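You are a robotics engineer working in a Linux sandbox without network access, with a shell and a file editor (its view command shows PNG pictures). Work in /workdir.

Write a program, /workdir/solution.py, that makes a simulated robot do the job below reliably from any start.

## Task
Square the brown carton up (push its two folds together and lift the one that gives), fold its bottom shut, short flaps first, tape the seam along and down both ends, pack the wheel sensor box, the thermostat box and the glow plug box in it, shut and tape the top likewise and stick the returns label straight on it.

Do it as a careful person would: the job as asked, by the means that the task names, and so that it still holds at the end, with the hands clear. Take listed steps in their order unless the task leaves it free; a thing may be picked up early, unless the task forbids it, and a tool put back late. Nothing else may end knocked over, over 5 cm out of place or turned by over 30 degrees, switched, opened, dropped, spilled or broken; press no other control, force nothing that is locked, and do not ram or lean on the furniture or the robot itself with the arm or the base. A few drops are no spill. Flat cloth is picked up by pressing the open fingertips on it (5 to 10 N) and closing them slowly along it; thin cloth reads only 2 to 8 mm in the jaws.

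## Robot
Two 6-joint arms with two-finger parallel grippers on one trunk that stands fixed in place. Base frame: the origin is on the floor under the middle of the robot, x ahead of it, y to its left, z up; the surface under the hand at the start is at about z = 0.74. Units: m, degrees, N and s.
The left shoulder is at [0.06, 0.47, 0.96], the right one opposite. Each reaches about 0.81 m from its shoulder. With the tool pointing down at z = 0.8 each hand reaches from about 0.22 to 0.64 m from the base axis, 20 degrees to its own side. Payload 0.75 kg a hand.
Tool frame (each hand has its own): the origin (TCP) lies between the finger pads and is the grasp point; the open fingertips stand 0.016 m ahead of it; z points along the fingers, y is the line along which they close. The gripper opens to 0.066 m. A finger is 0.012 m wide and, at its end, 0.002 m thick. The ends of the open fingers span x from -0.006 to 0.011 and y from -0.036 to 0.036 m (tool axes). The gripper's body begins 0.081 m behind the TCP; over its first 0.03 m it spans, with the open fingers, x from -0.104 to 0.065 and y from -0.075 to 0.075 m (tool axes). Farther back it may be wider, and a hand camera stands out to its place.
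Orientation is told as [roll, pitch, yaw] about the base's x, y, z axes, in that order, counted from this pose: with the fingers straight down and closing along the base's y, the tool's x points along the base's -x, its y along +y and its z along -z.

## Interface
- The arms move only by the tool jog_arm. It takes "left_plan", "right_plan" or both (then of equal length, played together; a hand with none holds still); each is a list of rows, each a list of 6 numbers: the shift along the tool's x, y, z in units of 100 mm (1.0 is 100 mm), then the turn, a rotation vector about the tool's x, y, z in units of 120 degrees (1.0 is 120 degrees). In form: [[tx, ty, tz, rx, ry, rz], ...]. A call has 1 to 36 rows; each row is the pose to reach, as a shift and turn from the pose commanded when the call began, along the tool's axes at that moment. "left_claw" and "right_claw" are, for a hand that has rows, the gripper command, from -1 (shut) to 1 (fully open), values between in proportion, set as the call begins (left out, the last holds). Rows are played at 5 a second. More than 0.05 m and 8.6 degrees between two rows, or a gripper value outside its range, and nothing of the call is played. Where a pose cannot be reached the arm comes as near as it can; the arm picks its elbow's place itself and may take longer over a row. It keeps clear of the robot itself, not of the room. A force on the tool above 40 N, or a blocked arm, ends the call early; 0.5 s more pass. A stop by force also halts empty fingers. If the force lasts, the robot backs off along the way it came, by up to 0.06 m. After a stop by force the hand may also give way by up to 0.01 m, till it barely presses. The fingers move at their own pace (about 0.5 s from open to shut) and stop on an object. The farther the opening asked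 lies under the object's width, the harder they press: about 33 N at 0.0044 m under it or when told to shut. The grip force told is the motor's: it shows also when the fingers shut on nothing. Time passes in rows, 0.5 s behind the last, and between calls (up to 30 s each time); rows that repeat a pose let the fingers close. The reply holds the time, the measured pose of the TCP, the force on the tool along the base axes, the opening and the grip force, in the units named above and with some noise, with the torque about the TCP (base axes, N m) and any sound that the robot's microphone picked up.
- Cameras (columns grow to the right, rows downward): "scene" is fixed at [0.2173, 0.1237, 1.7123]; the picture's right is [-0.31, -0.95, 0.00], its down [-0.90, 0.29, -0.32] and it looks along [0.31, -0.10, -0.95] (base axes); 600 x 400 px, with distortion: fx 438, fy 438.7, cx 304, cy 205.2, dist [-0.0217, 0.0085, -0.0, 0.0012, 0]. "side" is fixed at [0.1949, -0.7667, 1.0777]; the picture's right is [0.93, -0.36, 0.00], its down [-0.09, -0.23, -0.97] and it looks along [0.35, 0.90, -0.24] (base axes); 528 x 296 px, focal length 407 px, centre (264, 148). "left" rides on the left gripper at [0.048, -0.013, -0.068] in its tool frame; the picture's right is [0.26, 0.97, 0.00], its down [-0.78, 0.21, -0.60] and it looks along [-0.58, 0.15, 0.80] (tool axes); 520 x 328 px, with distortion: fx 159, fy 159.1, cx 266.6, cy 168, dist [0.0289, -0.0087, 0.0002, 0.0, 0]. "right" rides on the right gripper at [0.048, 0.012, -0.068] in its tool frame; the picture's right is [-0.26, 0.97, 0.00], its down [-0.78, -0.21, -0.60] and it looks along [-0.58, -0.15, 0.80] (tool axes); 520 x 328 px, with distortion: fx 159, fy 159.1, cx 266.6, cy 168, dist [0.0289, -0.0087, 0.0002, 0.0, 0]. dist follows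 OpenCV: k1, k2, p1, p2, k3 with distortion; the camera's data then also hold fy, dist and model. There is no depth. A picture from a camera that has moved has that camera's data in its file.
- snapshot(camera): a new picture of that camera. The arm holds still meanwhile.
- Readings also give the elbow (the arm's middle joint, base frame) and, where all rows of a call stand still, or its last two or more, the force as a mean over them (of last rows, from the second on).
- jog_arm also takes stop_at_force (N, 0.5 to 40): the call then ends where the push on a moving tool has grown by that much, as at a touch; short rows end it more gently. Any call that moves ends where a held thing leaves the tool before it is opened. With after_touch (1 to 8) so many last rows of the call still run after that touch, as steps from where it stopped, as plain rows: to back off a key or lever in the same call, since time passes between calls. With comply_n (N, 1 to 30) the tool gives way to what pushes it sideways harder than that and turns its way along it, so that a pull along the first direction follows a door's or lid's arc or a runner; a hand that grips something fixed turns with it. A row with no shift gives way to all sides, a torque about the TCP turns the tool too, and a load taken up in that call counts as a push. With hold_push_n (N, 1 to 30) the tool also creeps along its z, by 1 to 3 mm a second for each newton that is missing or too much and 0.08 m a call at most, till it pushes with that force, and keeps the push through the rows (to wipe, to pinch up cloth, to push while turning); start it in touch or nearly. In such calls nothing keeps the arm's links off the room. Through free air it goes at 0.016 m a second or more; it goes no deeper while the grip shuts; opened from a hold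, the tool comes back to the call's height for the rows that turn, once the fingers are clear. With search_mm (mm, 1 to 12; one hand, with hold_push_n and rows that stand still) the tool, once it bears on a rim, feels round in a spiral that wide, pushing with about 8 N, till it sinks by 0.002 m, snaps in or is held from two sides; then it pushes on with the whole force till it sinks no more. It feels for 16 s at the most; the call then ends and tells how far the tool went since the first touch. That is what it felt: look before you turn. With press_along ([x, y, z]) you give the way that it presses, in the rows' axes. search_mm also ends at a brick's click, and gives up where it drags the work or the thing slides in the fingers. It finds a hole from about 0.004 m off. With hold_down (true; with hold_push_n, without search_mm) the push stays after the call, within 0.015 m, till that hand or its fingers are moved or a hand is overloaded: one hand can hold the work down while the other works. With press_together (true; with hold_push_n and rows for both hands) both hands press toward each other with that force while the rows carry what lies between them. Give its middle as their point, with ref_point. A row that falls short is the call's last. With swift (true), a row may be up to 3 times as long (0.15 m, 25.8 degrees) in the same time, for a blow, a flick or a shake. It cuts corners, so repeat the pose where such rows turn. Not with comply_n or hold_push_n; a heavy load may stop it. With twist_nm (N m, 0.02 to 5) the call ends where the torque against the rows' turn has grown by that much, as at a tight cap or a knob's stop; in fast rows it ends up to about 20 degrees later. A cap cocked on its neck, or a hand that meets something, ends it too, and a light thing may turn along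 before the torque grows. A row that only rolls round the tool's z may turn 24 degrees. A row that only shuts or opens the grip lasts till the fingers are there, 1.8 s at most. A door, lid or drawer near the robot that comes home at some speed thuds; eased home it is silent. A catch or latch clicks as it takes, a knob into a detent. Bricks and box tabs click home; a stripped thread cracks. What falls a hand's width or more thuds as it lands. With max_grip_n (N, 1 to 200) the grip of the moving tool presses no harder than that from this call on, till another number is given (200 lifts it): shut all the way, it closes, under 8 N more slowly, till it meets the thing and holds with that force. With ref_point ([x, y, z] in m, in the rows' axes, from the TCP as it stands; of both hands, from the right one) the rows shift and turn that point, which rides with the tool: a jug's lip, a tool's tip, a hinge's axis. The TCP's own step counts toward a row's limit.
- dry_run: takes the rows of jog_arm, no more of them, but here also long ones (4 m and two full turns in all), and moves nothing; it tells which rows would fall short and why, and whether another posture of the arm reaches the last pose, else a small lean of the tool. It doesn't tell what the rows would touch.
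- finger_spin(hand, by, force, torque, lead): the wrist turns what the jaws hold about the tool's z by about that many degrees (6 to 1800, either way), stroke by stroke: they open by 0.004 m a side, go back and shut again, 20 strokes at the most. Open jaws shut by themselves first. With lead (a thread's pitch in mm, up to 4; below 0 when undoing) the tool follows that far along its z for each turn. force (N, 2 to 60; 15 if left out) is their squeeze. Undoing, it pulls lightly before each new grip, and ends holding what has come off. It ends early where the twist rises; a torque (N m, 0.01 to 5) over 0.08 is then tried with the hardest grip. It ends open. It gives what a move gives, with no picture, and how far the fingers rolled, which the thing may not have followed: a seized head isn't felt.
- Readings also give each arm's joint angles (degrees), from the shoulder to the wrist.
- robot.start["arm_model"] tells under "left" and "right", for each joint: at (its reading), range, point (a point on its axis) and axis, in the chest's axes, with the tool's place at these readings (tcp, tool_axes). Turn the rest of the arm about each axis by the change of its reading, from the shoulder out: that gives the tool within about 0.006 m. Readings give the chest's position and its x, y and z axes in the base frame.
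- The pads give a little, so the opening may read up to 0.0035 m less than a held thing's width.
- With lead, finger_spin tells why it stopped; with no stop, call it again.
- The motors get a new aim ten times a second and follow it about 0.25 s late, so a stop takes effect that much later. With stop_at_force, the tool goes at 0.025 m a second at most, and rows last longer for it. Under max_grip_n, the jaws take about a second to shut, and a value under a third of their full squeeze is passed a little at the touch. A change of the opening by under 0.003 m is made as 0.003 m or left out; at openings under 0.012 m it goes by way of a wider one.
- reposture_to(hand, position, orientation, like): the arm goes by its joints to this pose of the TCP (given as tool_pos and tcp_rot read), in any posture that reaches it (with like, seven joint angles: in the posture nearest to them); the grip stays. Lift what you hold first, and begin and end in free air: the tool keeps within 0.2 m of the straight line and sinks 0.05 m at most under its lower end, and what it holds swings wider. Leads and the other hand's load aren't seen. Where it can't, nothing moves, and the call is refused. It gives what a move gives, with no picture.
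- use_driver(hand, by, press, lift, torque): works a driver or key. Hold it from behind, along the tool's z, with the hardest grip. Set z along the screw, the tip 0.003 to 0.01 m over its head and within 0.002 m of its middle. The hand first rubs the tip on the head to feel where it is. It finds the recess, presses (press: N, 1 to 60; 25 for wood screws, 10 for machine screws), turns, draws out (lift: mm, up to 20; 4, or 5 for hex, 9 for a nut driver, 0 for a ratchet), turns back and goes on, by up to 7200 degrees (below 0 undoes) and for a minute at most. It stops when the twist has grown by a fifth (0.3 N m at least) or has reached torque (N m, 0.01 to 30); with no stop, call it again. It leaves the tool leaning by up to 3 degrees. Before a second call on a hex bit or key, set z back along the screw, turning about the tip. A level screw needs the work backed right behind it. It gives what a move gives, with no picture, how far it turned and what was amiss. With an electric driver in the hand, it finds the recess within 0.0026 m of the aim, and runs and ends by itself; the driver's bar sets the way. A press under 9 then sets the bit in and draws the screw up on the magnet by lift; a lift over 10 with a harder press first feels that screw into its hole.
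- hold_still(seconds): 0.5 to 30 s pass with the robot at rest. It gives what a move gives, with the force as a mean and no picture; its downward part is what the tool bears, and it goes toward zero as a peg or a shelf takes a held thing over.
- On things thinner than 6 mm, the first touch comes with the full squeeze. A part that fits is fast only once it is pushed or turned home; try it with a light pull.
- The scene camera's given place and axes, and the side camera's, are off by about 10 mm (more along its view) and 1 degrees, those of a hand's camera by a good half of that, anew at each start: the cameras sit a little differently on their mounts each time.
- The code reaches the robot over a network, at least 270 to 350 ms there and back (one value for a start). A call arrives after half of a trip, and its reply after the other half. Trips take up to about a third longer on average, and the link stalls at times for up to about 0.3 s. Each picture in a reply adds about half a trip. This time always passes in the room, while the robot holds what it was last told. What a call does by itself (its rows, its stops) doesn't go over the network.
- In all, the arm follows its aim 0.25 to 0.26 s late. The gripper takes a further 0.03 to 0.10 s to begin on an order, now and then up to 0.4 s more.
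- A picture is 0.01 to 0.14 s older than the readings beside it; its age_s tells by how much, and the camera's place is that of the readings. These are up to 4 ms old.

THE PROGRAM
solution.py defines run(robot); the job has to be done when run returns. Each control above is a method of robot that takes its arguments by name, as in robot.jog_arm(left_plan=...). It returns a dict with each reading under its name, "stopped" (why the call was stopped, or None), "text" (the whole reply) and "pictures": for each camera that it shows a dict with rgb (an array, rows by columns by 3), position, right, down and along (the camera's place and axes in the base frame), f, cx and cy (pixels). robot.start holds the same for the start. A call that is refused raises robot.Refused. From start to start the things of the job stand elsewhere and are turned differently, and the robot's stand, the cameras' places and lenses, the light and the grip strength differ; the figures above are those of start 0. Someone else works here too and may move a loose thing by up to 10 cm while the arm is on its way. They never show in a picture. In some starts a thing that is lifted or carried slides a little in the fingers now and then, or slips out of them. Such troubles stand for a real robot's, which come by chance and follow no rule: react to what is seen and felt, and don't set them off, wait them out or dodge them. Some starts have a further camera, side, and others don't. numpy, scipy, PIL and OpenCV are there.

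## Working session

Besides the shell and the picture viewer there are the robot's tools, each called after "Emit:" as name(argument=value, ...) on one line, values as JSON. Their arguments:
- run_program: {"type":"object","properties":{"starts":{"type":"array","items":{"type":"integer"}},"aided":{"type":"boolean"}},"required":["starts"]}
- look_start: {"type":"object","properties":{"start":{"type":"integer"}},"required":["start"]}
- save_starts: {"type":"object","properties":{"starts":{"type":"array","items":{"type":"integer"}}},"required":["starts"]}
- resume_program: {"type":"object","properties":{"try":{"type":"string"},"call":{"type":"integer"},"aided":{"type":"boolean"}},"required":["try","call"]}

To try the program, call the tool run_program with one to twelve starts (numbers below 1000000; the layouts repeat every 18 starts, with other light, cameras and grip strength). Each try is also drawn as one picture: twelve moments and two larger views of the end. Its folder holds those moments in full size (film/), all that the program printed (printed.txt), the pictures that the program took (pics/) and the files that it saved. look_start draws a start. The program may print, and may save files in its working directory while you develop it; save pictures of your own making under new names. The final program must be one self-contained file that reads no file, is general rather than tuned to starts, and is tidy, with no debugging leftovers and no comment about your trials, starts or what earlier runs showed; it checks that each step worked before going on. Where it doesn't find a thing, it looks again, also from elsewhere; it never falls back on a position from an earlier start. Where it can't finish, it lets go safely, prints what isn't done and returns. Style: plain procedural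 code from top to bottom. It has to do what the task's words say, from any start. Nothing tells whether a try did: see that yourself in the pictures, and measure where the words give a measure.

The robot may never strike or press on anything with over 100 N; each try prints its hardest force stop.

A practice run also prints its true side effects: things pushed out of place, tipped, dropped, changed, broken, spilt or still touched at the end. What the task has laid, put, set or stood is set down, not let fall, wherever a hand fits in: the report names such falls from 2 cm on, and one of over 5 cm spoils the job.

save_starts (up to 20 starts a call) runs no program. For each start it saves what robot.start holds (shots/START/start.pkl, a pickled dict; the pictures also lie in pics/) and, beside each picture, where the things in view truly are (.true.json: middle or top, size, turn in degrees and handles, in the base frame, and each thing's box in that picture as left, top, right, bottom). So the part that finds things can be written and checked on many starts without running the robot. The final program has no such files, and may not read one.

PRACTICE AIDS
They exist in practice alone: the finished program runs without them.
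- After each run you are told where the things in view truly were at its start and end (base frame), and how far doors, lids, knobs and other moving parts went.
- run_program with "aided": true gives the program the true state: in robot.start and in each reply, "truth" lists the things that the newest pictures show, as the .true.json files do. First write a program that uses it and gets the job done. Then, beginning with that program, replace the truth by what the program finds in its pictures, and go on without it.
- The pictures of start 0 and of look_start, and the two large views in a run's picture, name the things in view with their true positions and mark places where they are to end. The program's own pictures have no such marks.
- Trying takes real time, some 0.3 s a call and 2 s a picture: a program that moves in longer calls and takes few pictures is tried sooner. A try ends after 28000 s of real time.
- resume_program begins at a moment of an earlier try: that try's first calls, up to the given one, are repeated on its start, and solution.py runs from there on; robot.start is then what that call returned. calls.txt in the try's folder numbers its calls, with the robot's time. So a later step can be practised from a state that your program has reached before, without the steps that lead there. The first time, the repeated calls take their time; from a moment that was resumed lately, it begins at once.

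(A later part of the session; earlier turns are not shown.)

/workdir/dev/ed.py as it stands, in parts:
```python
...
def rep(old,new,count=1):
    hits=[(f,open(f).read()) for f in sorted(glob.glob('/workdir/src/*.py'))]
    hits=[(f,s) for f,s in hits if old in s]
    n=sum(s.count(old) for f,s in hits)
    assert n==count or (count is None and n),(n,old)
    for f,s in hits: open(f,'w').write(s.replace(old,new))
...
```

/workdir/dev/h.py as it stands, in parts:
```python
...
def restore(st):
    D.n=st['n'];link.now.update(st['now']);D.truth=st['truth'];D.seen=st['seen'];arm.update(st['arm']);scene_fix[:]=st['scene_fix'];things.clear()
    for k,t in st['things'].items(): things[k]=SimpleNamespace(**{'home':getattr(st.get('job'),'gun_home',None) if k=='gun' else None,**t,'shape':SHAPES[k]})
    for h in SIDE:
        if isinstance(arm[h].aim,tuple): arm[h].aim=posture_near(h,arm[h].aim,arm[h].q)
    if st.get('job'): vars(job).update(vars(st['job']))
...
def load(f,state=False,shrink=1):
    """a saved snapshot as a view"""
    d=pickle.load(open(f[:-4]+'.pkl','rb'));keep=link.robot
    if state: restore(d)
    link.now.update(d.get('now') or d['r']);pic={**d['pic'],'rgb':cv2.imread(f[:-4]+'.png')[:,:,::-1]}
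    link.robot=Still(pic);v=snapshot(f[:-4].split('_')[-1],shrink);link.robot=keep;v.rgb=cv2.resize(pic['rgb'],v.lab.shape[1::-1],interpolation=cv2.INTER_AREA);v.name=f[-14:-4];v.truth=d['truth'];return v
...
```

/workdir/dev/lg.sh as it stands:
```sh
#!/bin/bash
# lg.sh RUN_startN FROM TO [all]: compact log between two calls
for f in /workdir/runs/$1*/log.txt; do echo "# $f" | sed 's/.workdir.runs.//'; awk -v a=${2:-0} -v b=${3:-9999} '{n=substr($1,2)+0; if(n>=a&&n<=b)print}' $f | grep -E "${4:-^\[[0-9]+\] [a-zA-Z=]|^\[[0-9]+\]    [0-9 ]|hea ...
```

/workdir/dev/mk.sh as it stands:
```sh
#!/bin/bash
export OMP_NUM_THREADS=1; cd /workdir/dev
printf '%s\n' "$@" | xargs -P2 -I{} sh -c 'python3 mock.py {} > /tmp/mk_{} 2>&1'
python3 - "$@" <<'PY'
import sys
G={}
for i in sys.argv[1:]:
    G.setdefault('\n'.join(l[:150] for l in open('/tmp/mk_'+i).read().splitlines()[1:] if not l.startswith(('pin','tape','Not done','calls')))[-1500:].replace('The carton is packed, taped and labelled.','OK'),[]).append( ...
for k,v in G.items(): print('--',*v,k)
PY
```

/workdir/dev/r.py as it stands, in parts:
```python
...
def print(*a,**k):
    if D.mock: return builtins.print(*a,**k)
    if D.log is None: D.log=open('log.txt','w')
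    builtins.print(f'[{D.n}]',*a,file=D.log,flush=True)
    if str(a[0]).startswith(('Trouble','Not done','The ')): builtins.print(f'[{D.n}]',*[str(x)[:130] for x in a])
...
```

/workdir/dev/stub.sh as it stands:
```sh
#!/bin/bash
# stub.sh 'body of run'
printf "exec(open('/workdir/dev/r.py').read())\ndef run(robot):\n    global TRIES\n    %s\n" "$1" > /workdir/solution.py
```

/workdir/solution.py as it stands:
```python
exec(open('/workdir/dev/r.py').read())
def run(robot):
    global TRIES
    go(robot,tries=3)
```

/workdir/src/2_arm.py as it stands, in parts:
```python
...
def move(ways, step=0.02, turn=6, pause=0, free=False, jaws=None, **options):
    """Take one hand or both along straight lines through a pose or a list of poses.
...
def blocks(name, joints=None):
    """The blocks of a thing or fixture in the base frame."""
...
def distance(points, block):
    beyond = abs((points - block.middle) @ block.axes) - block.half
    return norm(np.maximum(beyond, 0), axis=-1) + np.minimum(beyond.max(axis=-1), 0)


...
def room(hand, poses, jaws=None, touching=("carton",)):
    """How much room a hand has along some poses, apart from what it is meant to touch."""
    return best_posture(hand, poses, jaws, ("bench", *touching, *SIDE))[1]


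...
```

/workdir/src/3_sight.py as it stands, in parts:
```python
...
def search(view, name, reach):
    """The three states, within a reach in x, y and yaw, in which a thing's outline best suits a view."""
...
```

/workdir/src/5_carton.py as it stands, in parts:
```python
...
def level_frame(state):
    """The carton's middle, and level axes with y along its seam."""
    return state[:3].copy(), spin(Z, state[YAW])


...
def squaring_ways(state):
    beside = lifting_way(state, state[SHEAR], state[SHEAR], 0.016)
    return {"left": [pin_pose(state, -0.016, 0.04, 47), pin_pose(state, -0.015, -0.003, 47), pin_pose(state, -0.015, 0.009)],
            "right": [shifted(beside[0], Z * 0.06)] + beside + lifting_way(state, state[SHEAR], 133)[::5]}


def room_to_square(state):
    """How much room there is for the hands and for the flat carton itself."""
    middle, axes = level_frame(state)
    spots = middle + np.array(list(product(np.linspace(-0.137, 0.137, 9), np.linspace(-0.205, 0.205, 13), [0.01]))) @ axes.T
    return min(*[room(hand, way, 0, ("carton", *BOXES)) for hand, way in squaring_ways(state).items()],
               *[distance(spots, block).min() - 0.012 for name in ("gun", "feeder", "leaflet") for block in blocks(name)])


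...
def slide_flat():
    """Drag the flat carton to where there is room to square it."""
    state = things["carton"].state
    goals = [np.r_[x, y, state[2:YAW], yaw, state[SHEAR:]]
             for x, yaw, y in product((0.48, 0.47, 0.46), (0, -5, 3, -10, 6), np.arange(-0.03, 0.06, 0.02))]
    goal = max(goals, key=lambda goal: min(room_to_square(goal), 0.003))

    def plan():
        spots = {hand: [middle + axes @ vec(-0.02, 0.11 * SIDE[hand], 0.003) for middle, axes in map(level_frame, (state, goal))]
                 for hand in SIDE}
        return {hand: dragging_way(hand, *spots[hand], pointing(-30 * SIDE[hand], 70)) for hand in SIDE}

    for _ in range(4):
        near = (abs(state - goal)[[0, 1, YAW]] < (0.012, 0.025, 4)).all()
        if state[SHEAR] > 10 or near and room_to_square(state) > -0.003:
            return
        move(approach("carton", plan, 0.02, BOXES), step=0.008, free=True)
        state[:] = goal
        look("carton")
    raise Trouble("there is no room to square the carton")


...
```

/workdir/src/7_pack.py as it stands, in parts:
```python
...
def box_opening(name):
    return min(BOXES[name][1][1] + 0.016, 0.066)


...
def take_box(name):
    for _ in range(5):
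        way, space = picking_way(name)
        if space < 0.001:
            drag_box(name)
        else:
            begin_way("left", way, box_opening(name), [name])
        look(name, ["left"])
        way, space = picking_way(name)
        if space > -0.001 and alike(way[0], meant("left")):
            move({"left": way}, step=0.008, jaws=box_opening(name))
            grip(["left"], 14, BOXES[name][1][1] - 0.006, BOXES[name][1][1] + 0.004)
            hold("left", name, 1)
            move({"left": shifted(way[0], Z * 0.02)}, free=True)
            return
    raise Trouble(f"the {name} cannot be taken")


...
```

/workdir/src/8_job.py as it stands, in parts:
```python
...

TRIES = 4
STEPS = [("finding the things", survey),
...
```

```bash
cd /workdir && cat dev/h.py | head -120; ls runs | tail -20; dev/lg.sh 097_start219 40 76 . | cut -c1-200
```

```text
"""dev harness: executes src/*.py in this namespace, adds truth helpers"""
import glob,pickle,os,sys,copy,traceback,time
for _f in sorted(glob.glob('/workdir/src/*.py')): exec(compile(open(_f).read(),_f,'exec'))
np.set_printoptions(precision=4,suppress=True,linewidth=200)
V=vec
D=SimpleNamespace(n=0,truth={},seen=[],mock=False,robot=None)
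def fmt(v,k=1000): return '('+','.join(f'{x*k:.0f}' for x in v)+')'
def dump():
    return dict(n=D.n,truth=D.truth,seen=D.seen,now={k:v for k,v in link.now.items() if k not in('pictures','truth')},arm=arm,scene_fix=scene_fix,
        things={k:{**vars(t),'shape':None} for k,t in things.items()},job=globals().get('job'))
def restore(st):
    D.n=st['n'];link.now.update(st['now']);D.truth=st['truth'];D.seen=st['seen'];arm.update(st['arm']);scene_fix[:]=st['scene_fix'];things.clear()
    for k,t in st['things'].items(): things[k]=SimpleNamespace(**{'home':getattr(st.get('job'),'gun_home',None) if k=='gun' else None,**t,'shape':SHAPES[k]})
    for h in SIDE:
        if isinstance(arm[h].aim,tuple): arm[h].aim=posture_near(h,arm[h].aim,arm[h].q)
    if st.get('job'): vars(job).update(vars(st['job']))
class Still:
    def __init__(s,pic): s.pic=pic
    def snapshot(s,camera): return dict(pictures={camera:s.pic},text='')
def load(f,state=False,shrink=1):
    """a saved snapshot as a view"""
    d=pickle.load(open(f[:-4]+'.pkl','rb'));keep=link.robot
    if state: restore(d)
    link.now.update(d.get('now') or d['r']);pic={**d['pic'],'rgb':cv2.imread(f[:-4]+'.png')[:,:,::-1]}
    link.robot=Still(pic);v=snapshot(f[:-4].split('_')[-1],shrink);link.robot=keep;v.rgb=cv2.resize(pic['rgb'],v.lab.shape[1::-1],interpolation=cv2.INTER_AREA);v.name=f[-14:-4];v.truth=d['truth'];return v
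def draw(v,names=None,sc=1,crop=None):
    im=cv2.resize((v.rgb[:,:,::-1]+(1-v.free[...,None])*V(40,0,0)).clip(0,255).astype(np.uint8),None,fx=sc,fy=sc,interpolation=cv2.INTER_CUBIC);P=[]
    for n in names or things:
        m=match(v,n,2)
        for p,b in zip((m.pixels+.5)*sc-.5,m.belief): P.append(p);cv2.circle(im,(int(p[0]*8),int(p[1]*8)),6,(0,255,0) if b>.5 else (255,0,255),-1,cv2.LINE_AA,3)
    if crop:
        c=(np.min(P,0)+np.max(P,0))/2 if P else V(*im.shape[1::-1])/2;im=cv2.getRectSubPix(im,crop,tuple(c.round()+.5))
    cv2.putText(im,v.name,(3,12),0,.4,(0,255,255),1);return im
def sheet(ims,cols=3,out='/workdir/v/a.png'):
    h=max(i.shape[0] for i in ims);w=max(i.shape[1] for i in ims);M=np.zeros((-(-len(ims)//cols)*h,cols*w,3),np.uint8)
    for k,i in enumerate(ims): M[k//cols*h:k//cols*h+i.shape[0],k%cols*w:k%cols*w+i.shape[1]]=i
    cv2.imwrite(out,M)
def why(hand,poses,all=False):
    q=None;L=[]
    for i,p in enumerate(poses):
        ps=postures(hand,p)
        if not ps: L.append((-1,i,'out of reach',fmt(p[0]),round(norm(p[0]-p[1]@LINKS[5]-shoulder(hand)),3)));continue
        q=ps[0] if q is None else posture_near(hand,p,q)
        N=gapnames();g=gaps(hand,q[None])[0]+[n.startswith(('carton','bench','other')) for n in N]
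        L.append((min(g.min(),min((q-LOW).min()-4,(HIGH-q).min()-4,q[2]-22,abs(q[4])-5)/100),i,fmt(p[0]),fmt(q,1),N[g.argmin()],round(g.min(),3)))
    for l in L if all else [min(L)]: print('  ',*l[1:])
def gapnames(): return [n+str(i) for n in [*FIXTURES,*[n for n in things if not things[n].holder]] for i,b in enumerate(blocks(n))]+['trunk','base','other']
def true_state(truth,like):
    """carton state from a truth list (nan where unseen)"""
    T={t['name']:t for t in truth};s=np.full(15,np.nan)
    W=[n for n in T if n.endswith(' wall')];F=[n for n in T if 'flap' in n and('front' in n or 'back' in n)]
    for i,(e,f) in enumerate(product(('bottom','top'),('left','right','back','front'))): s[7+i]=T.get(f'brown carton {f} {e} flap',{}).get('now',np.nan)
    if W: s[6]=a=T[W[0]]['now'] if 'back' not in W[0] else 180-T[W[0]]['now']
    if W and F:
        u=-unit(V(*T[W[0]]['axis']));n=F[0];d=unit(V(*T[n]['axis']))*(1 if ('front' in n)==('bottom' in n) else -1)
        e=unit(np.cross(u,d));d=np.cross(e,u);C=[V(*T[n]['centre'])+k*(e*(.0018+.085*sin(a))-d*.085*cos(a)) for n,k in(('brown carton',1),('brown carton back wall',-1)) if n in T]
        C+=[V(*T[n]['centre'])-k*(d*(.12+.0018*sin(a))+e*.0018*cos(a)) for n,k in(('brown carton left wall',1),('brown carton right wall',-1)) if n in T]
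        s[:3]=np.mean(C,0);s[5]=heading(d)-90;s[3]=np.degrees(np.arcsin(d[2]));l=u@spin(Z,s[5]);s[4]=np.degrees(np.arctan2(l[0],l[2]))
        s[4:6]=like[4:6]+wrap(s[4:6]-like[4:6])
    return s
def fs(s): return (fmt(s[:3])+' '+' '.join(f'{x+.01:.0f}' for x in s[3:7])+' '+' '.join('/'.join(f'{x+.01:.0f}' for x in s[k]) for k in FLAPS.values())).replace('nan','?').replace('-0','0')
093_start102
094_start102
095_start102
096_start200
096_start201
096_start203
096_start204
096_start206
096_start207
096_start209
096_start212
097_start217
097_start219
097_start220
097_start221
097_start227
097_start229
097_start231
097_start232
097_start233
# 097_start219/log.txt
[40] . survey:140>view_from:85>travel:355>swing:181 rF=(-4,-10,-1) o=66.0
[42] . survey:140>view_from:85>travel:355>swing:181 rF=(3,9,-2) o=66.0
[44] . survey:140>view_from:85>travel:355>swing:181 rF=(-2,-8,1) o=66.0
[46] . survey:140>view_from:85>travel:355>swing:181 rF=(9,0,-2) o=66.0
[47] . survey:140>view_from:85>travel:355>swing:181 rF=(9,-0,-3) o=66.0
[49] . survey:140>view_from:85>travel:355>swing:181 rF=(-11,-4,-1) o=66.0
[51] . survey:141>rest:390>travel:355>swing:181 rF=(5,1,4) o=66.0
[51] == cp 1 t=125
[52] carton s 0.92 (370,47,747) 0 90 20 2 | true (371,43,747) 0 90 20 2
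[53] . square_up:107>slide_flat:82>approach:119>set_jaws:362 lF=(5,-1,2) o=20.3
[54] . square_up:107>slide_flat:82>approach:119>travel:355>swing:181 lF=(-4,5,3) o=20.3
[55] . square_up:107>slide_flat:82>approach:119>set_jaws:362 rF=(5,1,4) o=20.3
[56] . square_up:107>slide_flat:82>approach:119>travel:355>swing:181 rF=(-5,-7,2) o=20.3
[59] carton slr 0.90 (370,47,747) 0 90 20 2 | true (370,43,747) 0 90 20 2
[60] . square_up:107>slide_flat:82 lF=(-1,-0,-6) o=20.3 rF=(-1,-2,-5) o=20.3
[61] . square_up:107>slide_flat:82 lF=(0,1,-3) o=20.3 rF=(-1,-2,-4) o=20.3
[62] carton s 0.90 (483,48,747) 0 90 3 2 | true (484,43,747) 0 90 2 2
[63] . square_up:107>slide_flat:82>approach:119>travel:355>swing:181 lF=(0,-1,-0) o=20.3
[64] . square_up:107>slide_flat:82>approach:119>travel:355>swing:181 rF=(-2,-1,-5) o=20.3
[67] carton slr 0.88 (483,48,747) 0 90 3 2 | true (484,43,747) 0 90 2 2
[68] . square_up:107>slide_flat:82 lF=(0,2,-4) o=20.3 rF=(-1,-2,-5) o=20.3
[69] carton s 0.91 (486,47,747) 0 90 3 2 | true (487,42,747) 0 90 3 2
[70] . square_up:107>slide_flat:82>approach:119>travel:355>swing:181 lF=(-6,5,1) o=20.3
[71] . square_up:107>slide_flat:82>approach:119>travel:355>swing:181 rF=(-8,-8,2) o=20.3
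[74] carton slr 0.88 (486,47,747) 0 90 4 2 | true (487,42,747) 0 90 3 2
[75] . square_up:107>slide_flat:82 lF=(0,1,-5) o=20.3 rF=(-2,-1,-6) o=20.3
[76] carton s 0.91 (482,49,747) 0 90 3 2 | true (482,44,747) 0 90 2 2
```

```bash
cd /workdir && cat > /tmp/a.py <<'EOF'
exec(open('/workdir/dev/h.py').read())
import glob
restore(pickle.load(open(glob.glob('/workdir/runs/097_start219*/cp_t83.pkl')[0],'rb')))
state=things['carton'].state
print(state)
for n in things: print(n,np.round(things[n].state[:6],3))
print(arm['left'].fix, arm['right'].fix)
def parts(state):
    middle, axes = level_frame(state)
    spots = middle + np.array(list(product(np.linspace(-0.137, 0.137, 9), np.linspace(-0.205, 0.205, 13), [0.01]))) @ axes.T
    return [room(hand, way, 0, ("carton", *BOXES)) for hand, way in squaring_ways(state).items()]+[min(distance(spots, block).min() - 0.012 for block in blocks(name)) for name in ("gun", "feeder", "leaflet") ]
for x in (.5,.49,.48,.47):
  for yaw in (6,3,0,-5,-10):
    print(x,yaw,[ (np.array(parts(np.r_[x,y,state[2:YAW],yaw,state[SHEAR:]]))*1000).clip(-99,99).round().astype(int).tolist() for y in (-.03,.01,.05)])
print(parts(state))
EOF
python3 /tmp/a.py
```

```text
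[ 0.482   0.0479  0.7467  0.     90.      1.7357  2.      0.      0.      0.      0.      0.      0.      0.      0.    ]
carton [ 0.482  0.048  0.747  0.    90.     1.736]
gun [  0.522  -0.559   0.769 180.      0.     83.023]
label [ 0.283 -0.362  0.815  0.     0.    10.62 ]
leaflet [ 0.648  0.013  0.74   0.     0.    10.56 ]
wheel sensor box [  0.534   0.294   0.758   0.      0.    -60.396]
thermostat box [ 0.275  0.352  0.76   0.     0.    70.668]
glow plug box [ 0.49   0.397  0.754  0.     0.    -6.9  ]
feeder [ 0.308 -0.357  0.777  0.     0.    10.62 ]
[-1.7281 -0.456   0.6641  2.4236  1.8444 -0.6356 -1.9135 -0.5705 -3.5964  0.1202  0.4387  0.0259] [-0.2123 -0.0186  0.2781  2.1543 -1.8888  0.6096 -2.359  -1.2074  8.0915  0.281  -0.3705  0.0263]
0.5 6 [[9, 12, 35, 39, -6], [10, 12, 74, 74, -10], [11, 12, 99, 99, -12]]
0.5 3 [[12, 12, 30, 38, -11], [12, 12, 70, 77, -13], [12, 12, 99, 99, -12]]
0.5 0 [[12, 12, 28, 42, -12], [12, 12, 67, 82, -13], [12, 12, 99, 99, -12]]
0.5 -5 [[12, 12, 18, 55, -12], [12, 12, 58, 94, -13], [12, 12, 98, 99, -12]]
0.5 -10 [[12, 10, 7, 63, -10], [12, 12, 47, 99, -12], [12, 12, 87, 99, -11]]
0.49 6 [[0, 12, 34, 33, 3], [2, 12, 74, 71, -1], [3, 12, 99, 99, -5]]
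0.49 3 [[4, 12, 31, 36, -6], [6, 12, 70, 75, -11], [7, 12, 99, 99, -11]]
0.49 0 [[9, 12, 27, 41, -12], [10, 12, 67, 81, -11], [11, 12, 99, 99, -11]]
0.49 -5 [[12, 12, 18, 53, -11], [12, 12, 57, 92, -9], [12, 12, 97, 99, -10]]
0.49 -10 [[12, 3, 6, 62, -11], [12, 12, 46, 99, -12], [12, 12, 85, 99, -13]]
0.48 6 [[-7, 12, 35, 30, 11], [-6, 12, 75, 69, 7], [-5, 12, 99, 99, 3]]
0.48 3 [[-4, 12, 33, 35, 3], [-3, 12, 72, 75, -3], [-2, 12, 99, 99, -2]]
0.48 0 [[1, 12, 26, 43, -6], [2, 12, 66, 82, -12], [3, 12, 99, 99, -13]]
0.48 -5 [[10, 11, 16, 51, -11], [11, 12, 56, 91, -9], [12, 12, 96, 99, -11]]
0.48 -10 [[12, -3, 5, 60, -9], [12, 12, 45, 99, -10], [12, 12, 85, 99, -11]]
0.47 6 [[-13, 12, 39, 28, 20], [-13, 12, 77, 68, 16], [-12, 12, 99, 99, 12]]
0.47 3 [[-11, 12, 31, 36, 11], [-10, 12, 71, 75, 5], [-9, 12, 99, 99, 5]]
0.47 0 [[-7, 12, 27, 43, 3], [-6, 12, 66, 82, -4], [-5, 12, 99, 99, -4]]
0.47 -5 [[1, 3, 15, 51, -10], [2, 12, 55, 91, -10], [3, 12, 95, 99, -11]]
0.47 -10 [[12, -5, 9, 58, -11], [12, 12, 46, 97, -9], [12, 12, 86, 99, -13]]
[np.float64(0.0016051493313073775), 0.012, np.float64(0.10723045860091603), np.float64(0.11535120602805797), np.float64(-0.009543323971044012)]
```

```bash
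cd /workdir && grep -n "Trouble" runs/097_start233/log.txt runs/097_start229/log.txt; for r in 233 229; do n=$(grep "Trouble while packing" runs/097_start$r/log.txt | head -1 | sed 's/^\[\([0-9]*\)\].*/\1/'); dev/lg.sh 097_start$r $((n-18)) $((n+8)) . | cut -c1-210; done; cat dev/cl.py
```

```text
runs/097_start233/log.txt:219:[269] Trouble while packing the wheel sensor box: stopped in row 8 (left hand): the force on the tool passed its limit at 51 N (the readings are from after the stop); the commanded pose is now the measured one.
runs/097_start229/log.txt:301:[347] Trouble while packing the glow plug box: the left hand got no proper grip.
# 097_start233/log.txt
[251] . turn_over:17>stand_up:182>to_work:214>carry:166 lF=(-6,11,-3) o=2.7 rF=(-8,-7,-2) o=2.9
[252] . turn_over:17>stand_up:182>to_work:214>carry:167 lF=(0,-2,2) o=2.7 rF=(-0,-2,3) o=2.9
[253] . turn_over:17>stand_up:182>to_work:214>carry:170>set_jaws:362 lF=(-2,4,0) o=29.6 rF=(-4,-2,1) o=29.8
[254] . turn_over:17>stand_up:182>to_work:214>carry:171 lF=(-0,2,-5) o=29.6 rF=(1,0,-4) o=29.8
[257] carton slr 0.73 (435,-48,792) 0 360 36 88 1/0/0/0 | true (432,-48,792) 0 360 36 88 1/0/1/1
[257] == cp 6 t=674
[258] carton s 0.78 (434,-48,792) 0 360 36 88 1/0/-1/1 | true (432,-48,792) 0 360 36 88 1/0/1/1
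[259] . pack:185>rest:390>travel:355>swing:181 rF=(5,1,1) o=29.8
[260] wheel sensor s 0.84 (373,303,758) 10 | true-est (-3,-1,0) yaw -0 tilt 0
[261] . pack:190>take_box:58>set_jaws:362 lF=(2,-2,-3) o=65.7
[262] . pack:190>take_box:58>travel:355>swing:181 lF=(6,-5,-3) o=65.7
[264] wheel sensor ls 0.85 (373,303,758) 10 | true-est (-3,-1,0) yaw -0 tilt 0
[265] . pack:190>take_box:62 lF=(-0,0,7) o=65.9 stopped in row 8 (left hand): the force on the tool passed its limit at 51 N (the readings are from after the stop); the commanded pose is now
[265] raised at pack:190>take_box:62
[265] == cp t265 t=695
[269] state (434,-48,792) 0 360 36 88 1/0/-1/1 | true (432,-48,792) 0 360 36 88 1/?/1/1
[269] Trouble while packing the wheel sensor: stopped in row 8 (left hand): the force on the tool passed its limit at 51 N (the readings are from after the stop); the commanded pose is now t
[270] . back_off:42
[271] . back_off:49>withdraw:347 lF=(-0,0,-6) o=65.7
[272] carton s 0.80 (435,-48,792) 0 360 36 88 1/0/0/0 | true (432,-48,792) 0 360 36 88 1/0/1/1
[273] wheel sensor s FAIL (373,303,758) 10 | true-est (15,24,0) yaw -1 tilt 0
[274] . pack:186>seek:111>hunt:92>rest:390>travel:355>swing:181 lF=(6,-1,2) o=65.7
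[275] wheel sensor s 0.82 (391,328,758) 9 | true-est (-3,-1,0) yaw -0 tilt 0
[276] . pack:190>take_box:58>travel:355>swing:181 lF=(-4,4,1) o=65.7
# 097_start229/log.txt
[329] . pack:189>spread_boxes:128>work_inside:112 lF=(1,-1,10) o=0.0
[330] . pack:189>spread_boxes:128>work_inside:113 lF=(8,-14,-4) o=0.0
[331] . pack:189>spread_boxes:128>work_inside:113 lF=(9,-13,-4) o=0.0
[332] . pack:189>spread_boxes:128>work_inside:114 lF=(9,-11,1) o=0.0
[333] . pack:189>spread_boxes:128>work_inside:115>look_inside:92>set_jaws:362 lF=(9,-10,1) o=66.0
[334] . pack:189>spread_boxes:128>work_inside:115>look_inside:92>travel:355>swing:181 lF=(6,-8,1) o=66.0
[336] carton sl 0.75 (436,-52,792) 0 360 36 88 -1/-1/2/-2 | true (432,-55,792) 0 360 36 88 0/0/-1/1
[336] wheel sensor l 0.73 (389,-88,765) 126 | true-est (-4,-2,-0) yaw -1 tilt 0
[336] thermostat l 0.80 (482,-21,767) 124 | true-est (-3,-4,-1) yaw -2 tilt 3
[336] inside (-59,-2)/(-59,-1,-0) (55,-2)/(56,-3,-1) (-33,26)
[337] . pack:190>take_box:58>set_jaws:362 lF=(7,-8,1) o=61.9
[338] . pack:190>take_box:58>travel:355>swing:181 lF=(-16,2,0) o=61.9
[340] glow plug sl 0.79 (639,351,754) -86 | true-est (-4,-5,0) yaw 1 tilt 0
[341] . pack:190>take_box:62 lF=(-10,3,13) o=61.2
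[342] . pack:190>take_box:63>grip:368>set_jaws:362 lF=(1,-0,3) o=0.0
[343] . pack:190>take_box:63>grip:371>set_jaws:362 lF=(-4,1,4) o=61.0
[343] raised at pack:190>take_box:63>grip:372
[343] == cp t343 t=884
[347] state (436,-52,792) 0 360 36 88 -1/-1/2/-2 | true (432,-55,792) 0 360 36 88 0/0/-1/1
[347] Trouble while packing the glow plug: the left hand got no proper grip.
[348] . back_off:42
[349] . back_off:49>withdraw:347 lF=(-4,1,-4) o=61.2
[350] carton s 0.74 (436,-51,792) 0 360 35 89 -2/-1/1/-1 | true (432,-55,792) 0 360 36 88 0/0/-1/1
[350] glow plug s 0.83 (701,312,754) -88 | true-est (-3,-2,0) yaw -0 tilt 0
[351] glow plug s 0.83 (701,313,754) -88 | true-est (-3,-3,0) yaw -0 tilt 0
[352] . pack:189>spread_boxes:120>look_inside:92>set_jaws:362 lF=(8,-1,-2) o=66.0
[353] . pack:189>spread_boxes:120>look_inside:92>travel:355>swing:181 lF=(7,-8,1) o=66.0
[355] carton sl 0.73 (436,-52,792) 0 360 36 88 -1/-2/2/-2 | true (432,-55,792) 0 360 36 88 0/0/-1/1
[355] wheel sensor l 0.72 (390,-88,765) 125 | true-est (-5,-2,-0) yaw -0 tilt 0
[355] thermostat l 0.81 (483,-22,767) 123 | true-est (-4,-3,-1) yaw -1 tilt 3
[355] inside (-59,-2)/(-59,-1,-0) (55,-2)/(56,-3,-1) (-33,26)
"""cl.py RUN from to: joint readings and tool positions per call"""
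import sys,pickle,glob,numpy as np
f=open(glob.glob(f'/workdir/runs/{sys.argv[1]}*/calls.pkl')[0],'rb')
g=lambda v,k=1:'('+','.join(f'{x*k:.0f}' for x in v)+')'
while f.peek(1):
    n,name,st,k,r=pickle.load(f)
    if int(sys.argv[2])<=n<=int(sys.argv[3]):
        print(n,st[-25:],*[f"{h[0]} q={g(np.delete(r[h+'_joint angles'],2))} p={g(r[h+'_tool_pos'],1000)} F={g(r[h+'_contact_force'])} M={g(r[h+'_moment'],10)} o={r[h+'_opening']*1000:.0f}" for h in('left','right') if len(sys.argv)>4 or h+'_plan' in k or k.get('hand')==h])
```

```bash
cd /workdir && cat > /tmp/a.py <<'EOF'
import pickle,glob,numpy as np,re
out=[]
for p in sorted(glob.glob('/workdir/runs/09[1-7]*/calls.pkl')):
    f=open(p,'rb');prev=None
    while f.peek(1):
        n,name,st,k,r=pickle.load(f)
        if re.search(r'take_box:\d+$',st) and 'left_claw' in k:
            d=np.array(r['left_contact_force'])-prev
            out.append((round(d[2]),round(np.linalg.norm(d)),p.split('/')[-2][4:],np.round(r['left_tool_pos'],2)[:2].tolist()))
        prev=np.array(r['left_contact_force'])
print(sorted(out)[::-1][:14],len(out))
EOF
python3 /tmp/a.py
```

```text
[(13, 14, 'start229', [0.64, 0.35]), (9, 12, 'start233', [0.38, 0.3]), (9, 11, 'start217', [0.49, 0.31]), (9, 11, 'start209', [0.29, 0.31]), (9, 10, 'start212', [0.41, 0.32]), (9, 10, 'start200', [0.47, 0.31]), (9, 10, 'start200', [0.39, 0.35]), (9, 10, 'start116', [0.35, 0.37]), (8, 10, 'start100', [0.42, 0.3]), (8, 9, 'start220', [0.35, 0.32]), (8, 9, 'start111', [0.27, 0.35]), (7, 12, 'start204', [0.49, 0.3]), (7, 10, 'start227', [0.42, 0.32]), (7, 10, 'start212', [0.52, 0.36])] 61
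```

```bash
cd /workdir && cat dev/ed.py && cat > /tmp/e.py <<'EOF'
import sys;sys.path.insert(0,'/workdir/dev')
from ed import *
rep("""               *[distance(spots, block).min() - 0.012 for name""","""               *[(distance(spots, block).min() - 0.009) / 2 for name""")
rep("product((0.48, 0.47, 0.46), (0, -5, 3, -10, 6), np.arange(-0.03, 0.06, 0.02))]","product((0.48, 0.47, 0.49, 0.46, 0.5), (0, -5, 3, -10, 6, 9), np.arange(-0.03, 0.06, 0.02))]")
rep("""move({"left": way}, step=0.008, jaws=box_opening(name))""","""move({"left": way}, step=0.005, jaws=box_opening(name), stop_at_force=22 + 4 * job.failures)""")
rep("TRIES = 4","TRIES = 5")
EOF
python3 /tmp/e.py; grep -n "tail" src/*.py; time dev/mk.sh 0 3
```

```text
import glob
def rep(old,new,count=1):
    hits=[(f,open(f).read()) for f in sorted(glob.glob('/workdir/src/*.py'))]
    hits=[(f,s) for f,s in hits if old in s]
    n=sum(s.count(old) for f,s in hits)
    assert n==count or (count is None and n),(n,old)
    for f,s in hits: open(f,'w').write(s.replace(old,new))
def func(name,new):
    """replace a top-level function"""
    import re
    for f in sorted(glob.glob('/workdir/src/*.py')):
        s=open(f).read();m=re.search(rf'^def {name}\(.*?(?=^\n\n\S|\Z)',s,re.S|re.M)
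        if m:
            open(f,'w').write(s[:m.start()]+(new.strip('\n')+'\n'+s[m.end():] if new else s[m.end()+2:]));return
    raise KeyError(name)
-- 0 3 OK
real	0m43.174s
user	1m24.421s
sys	0m0.881s
```

```bash
cd /workdir && dev/stub.sh "go(robot,tries=4)" && cat solution.py
```

```text
exec(open('/workdir/dev/r.py').read())
def run(robot):
    global TRIES
    go(robot,tries=4)
```

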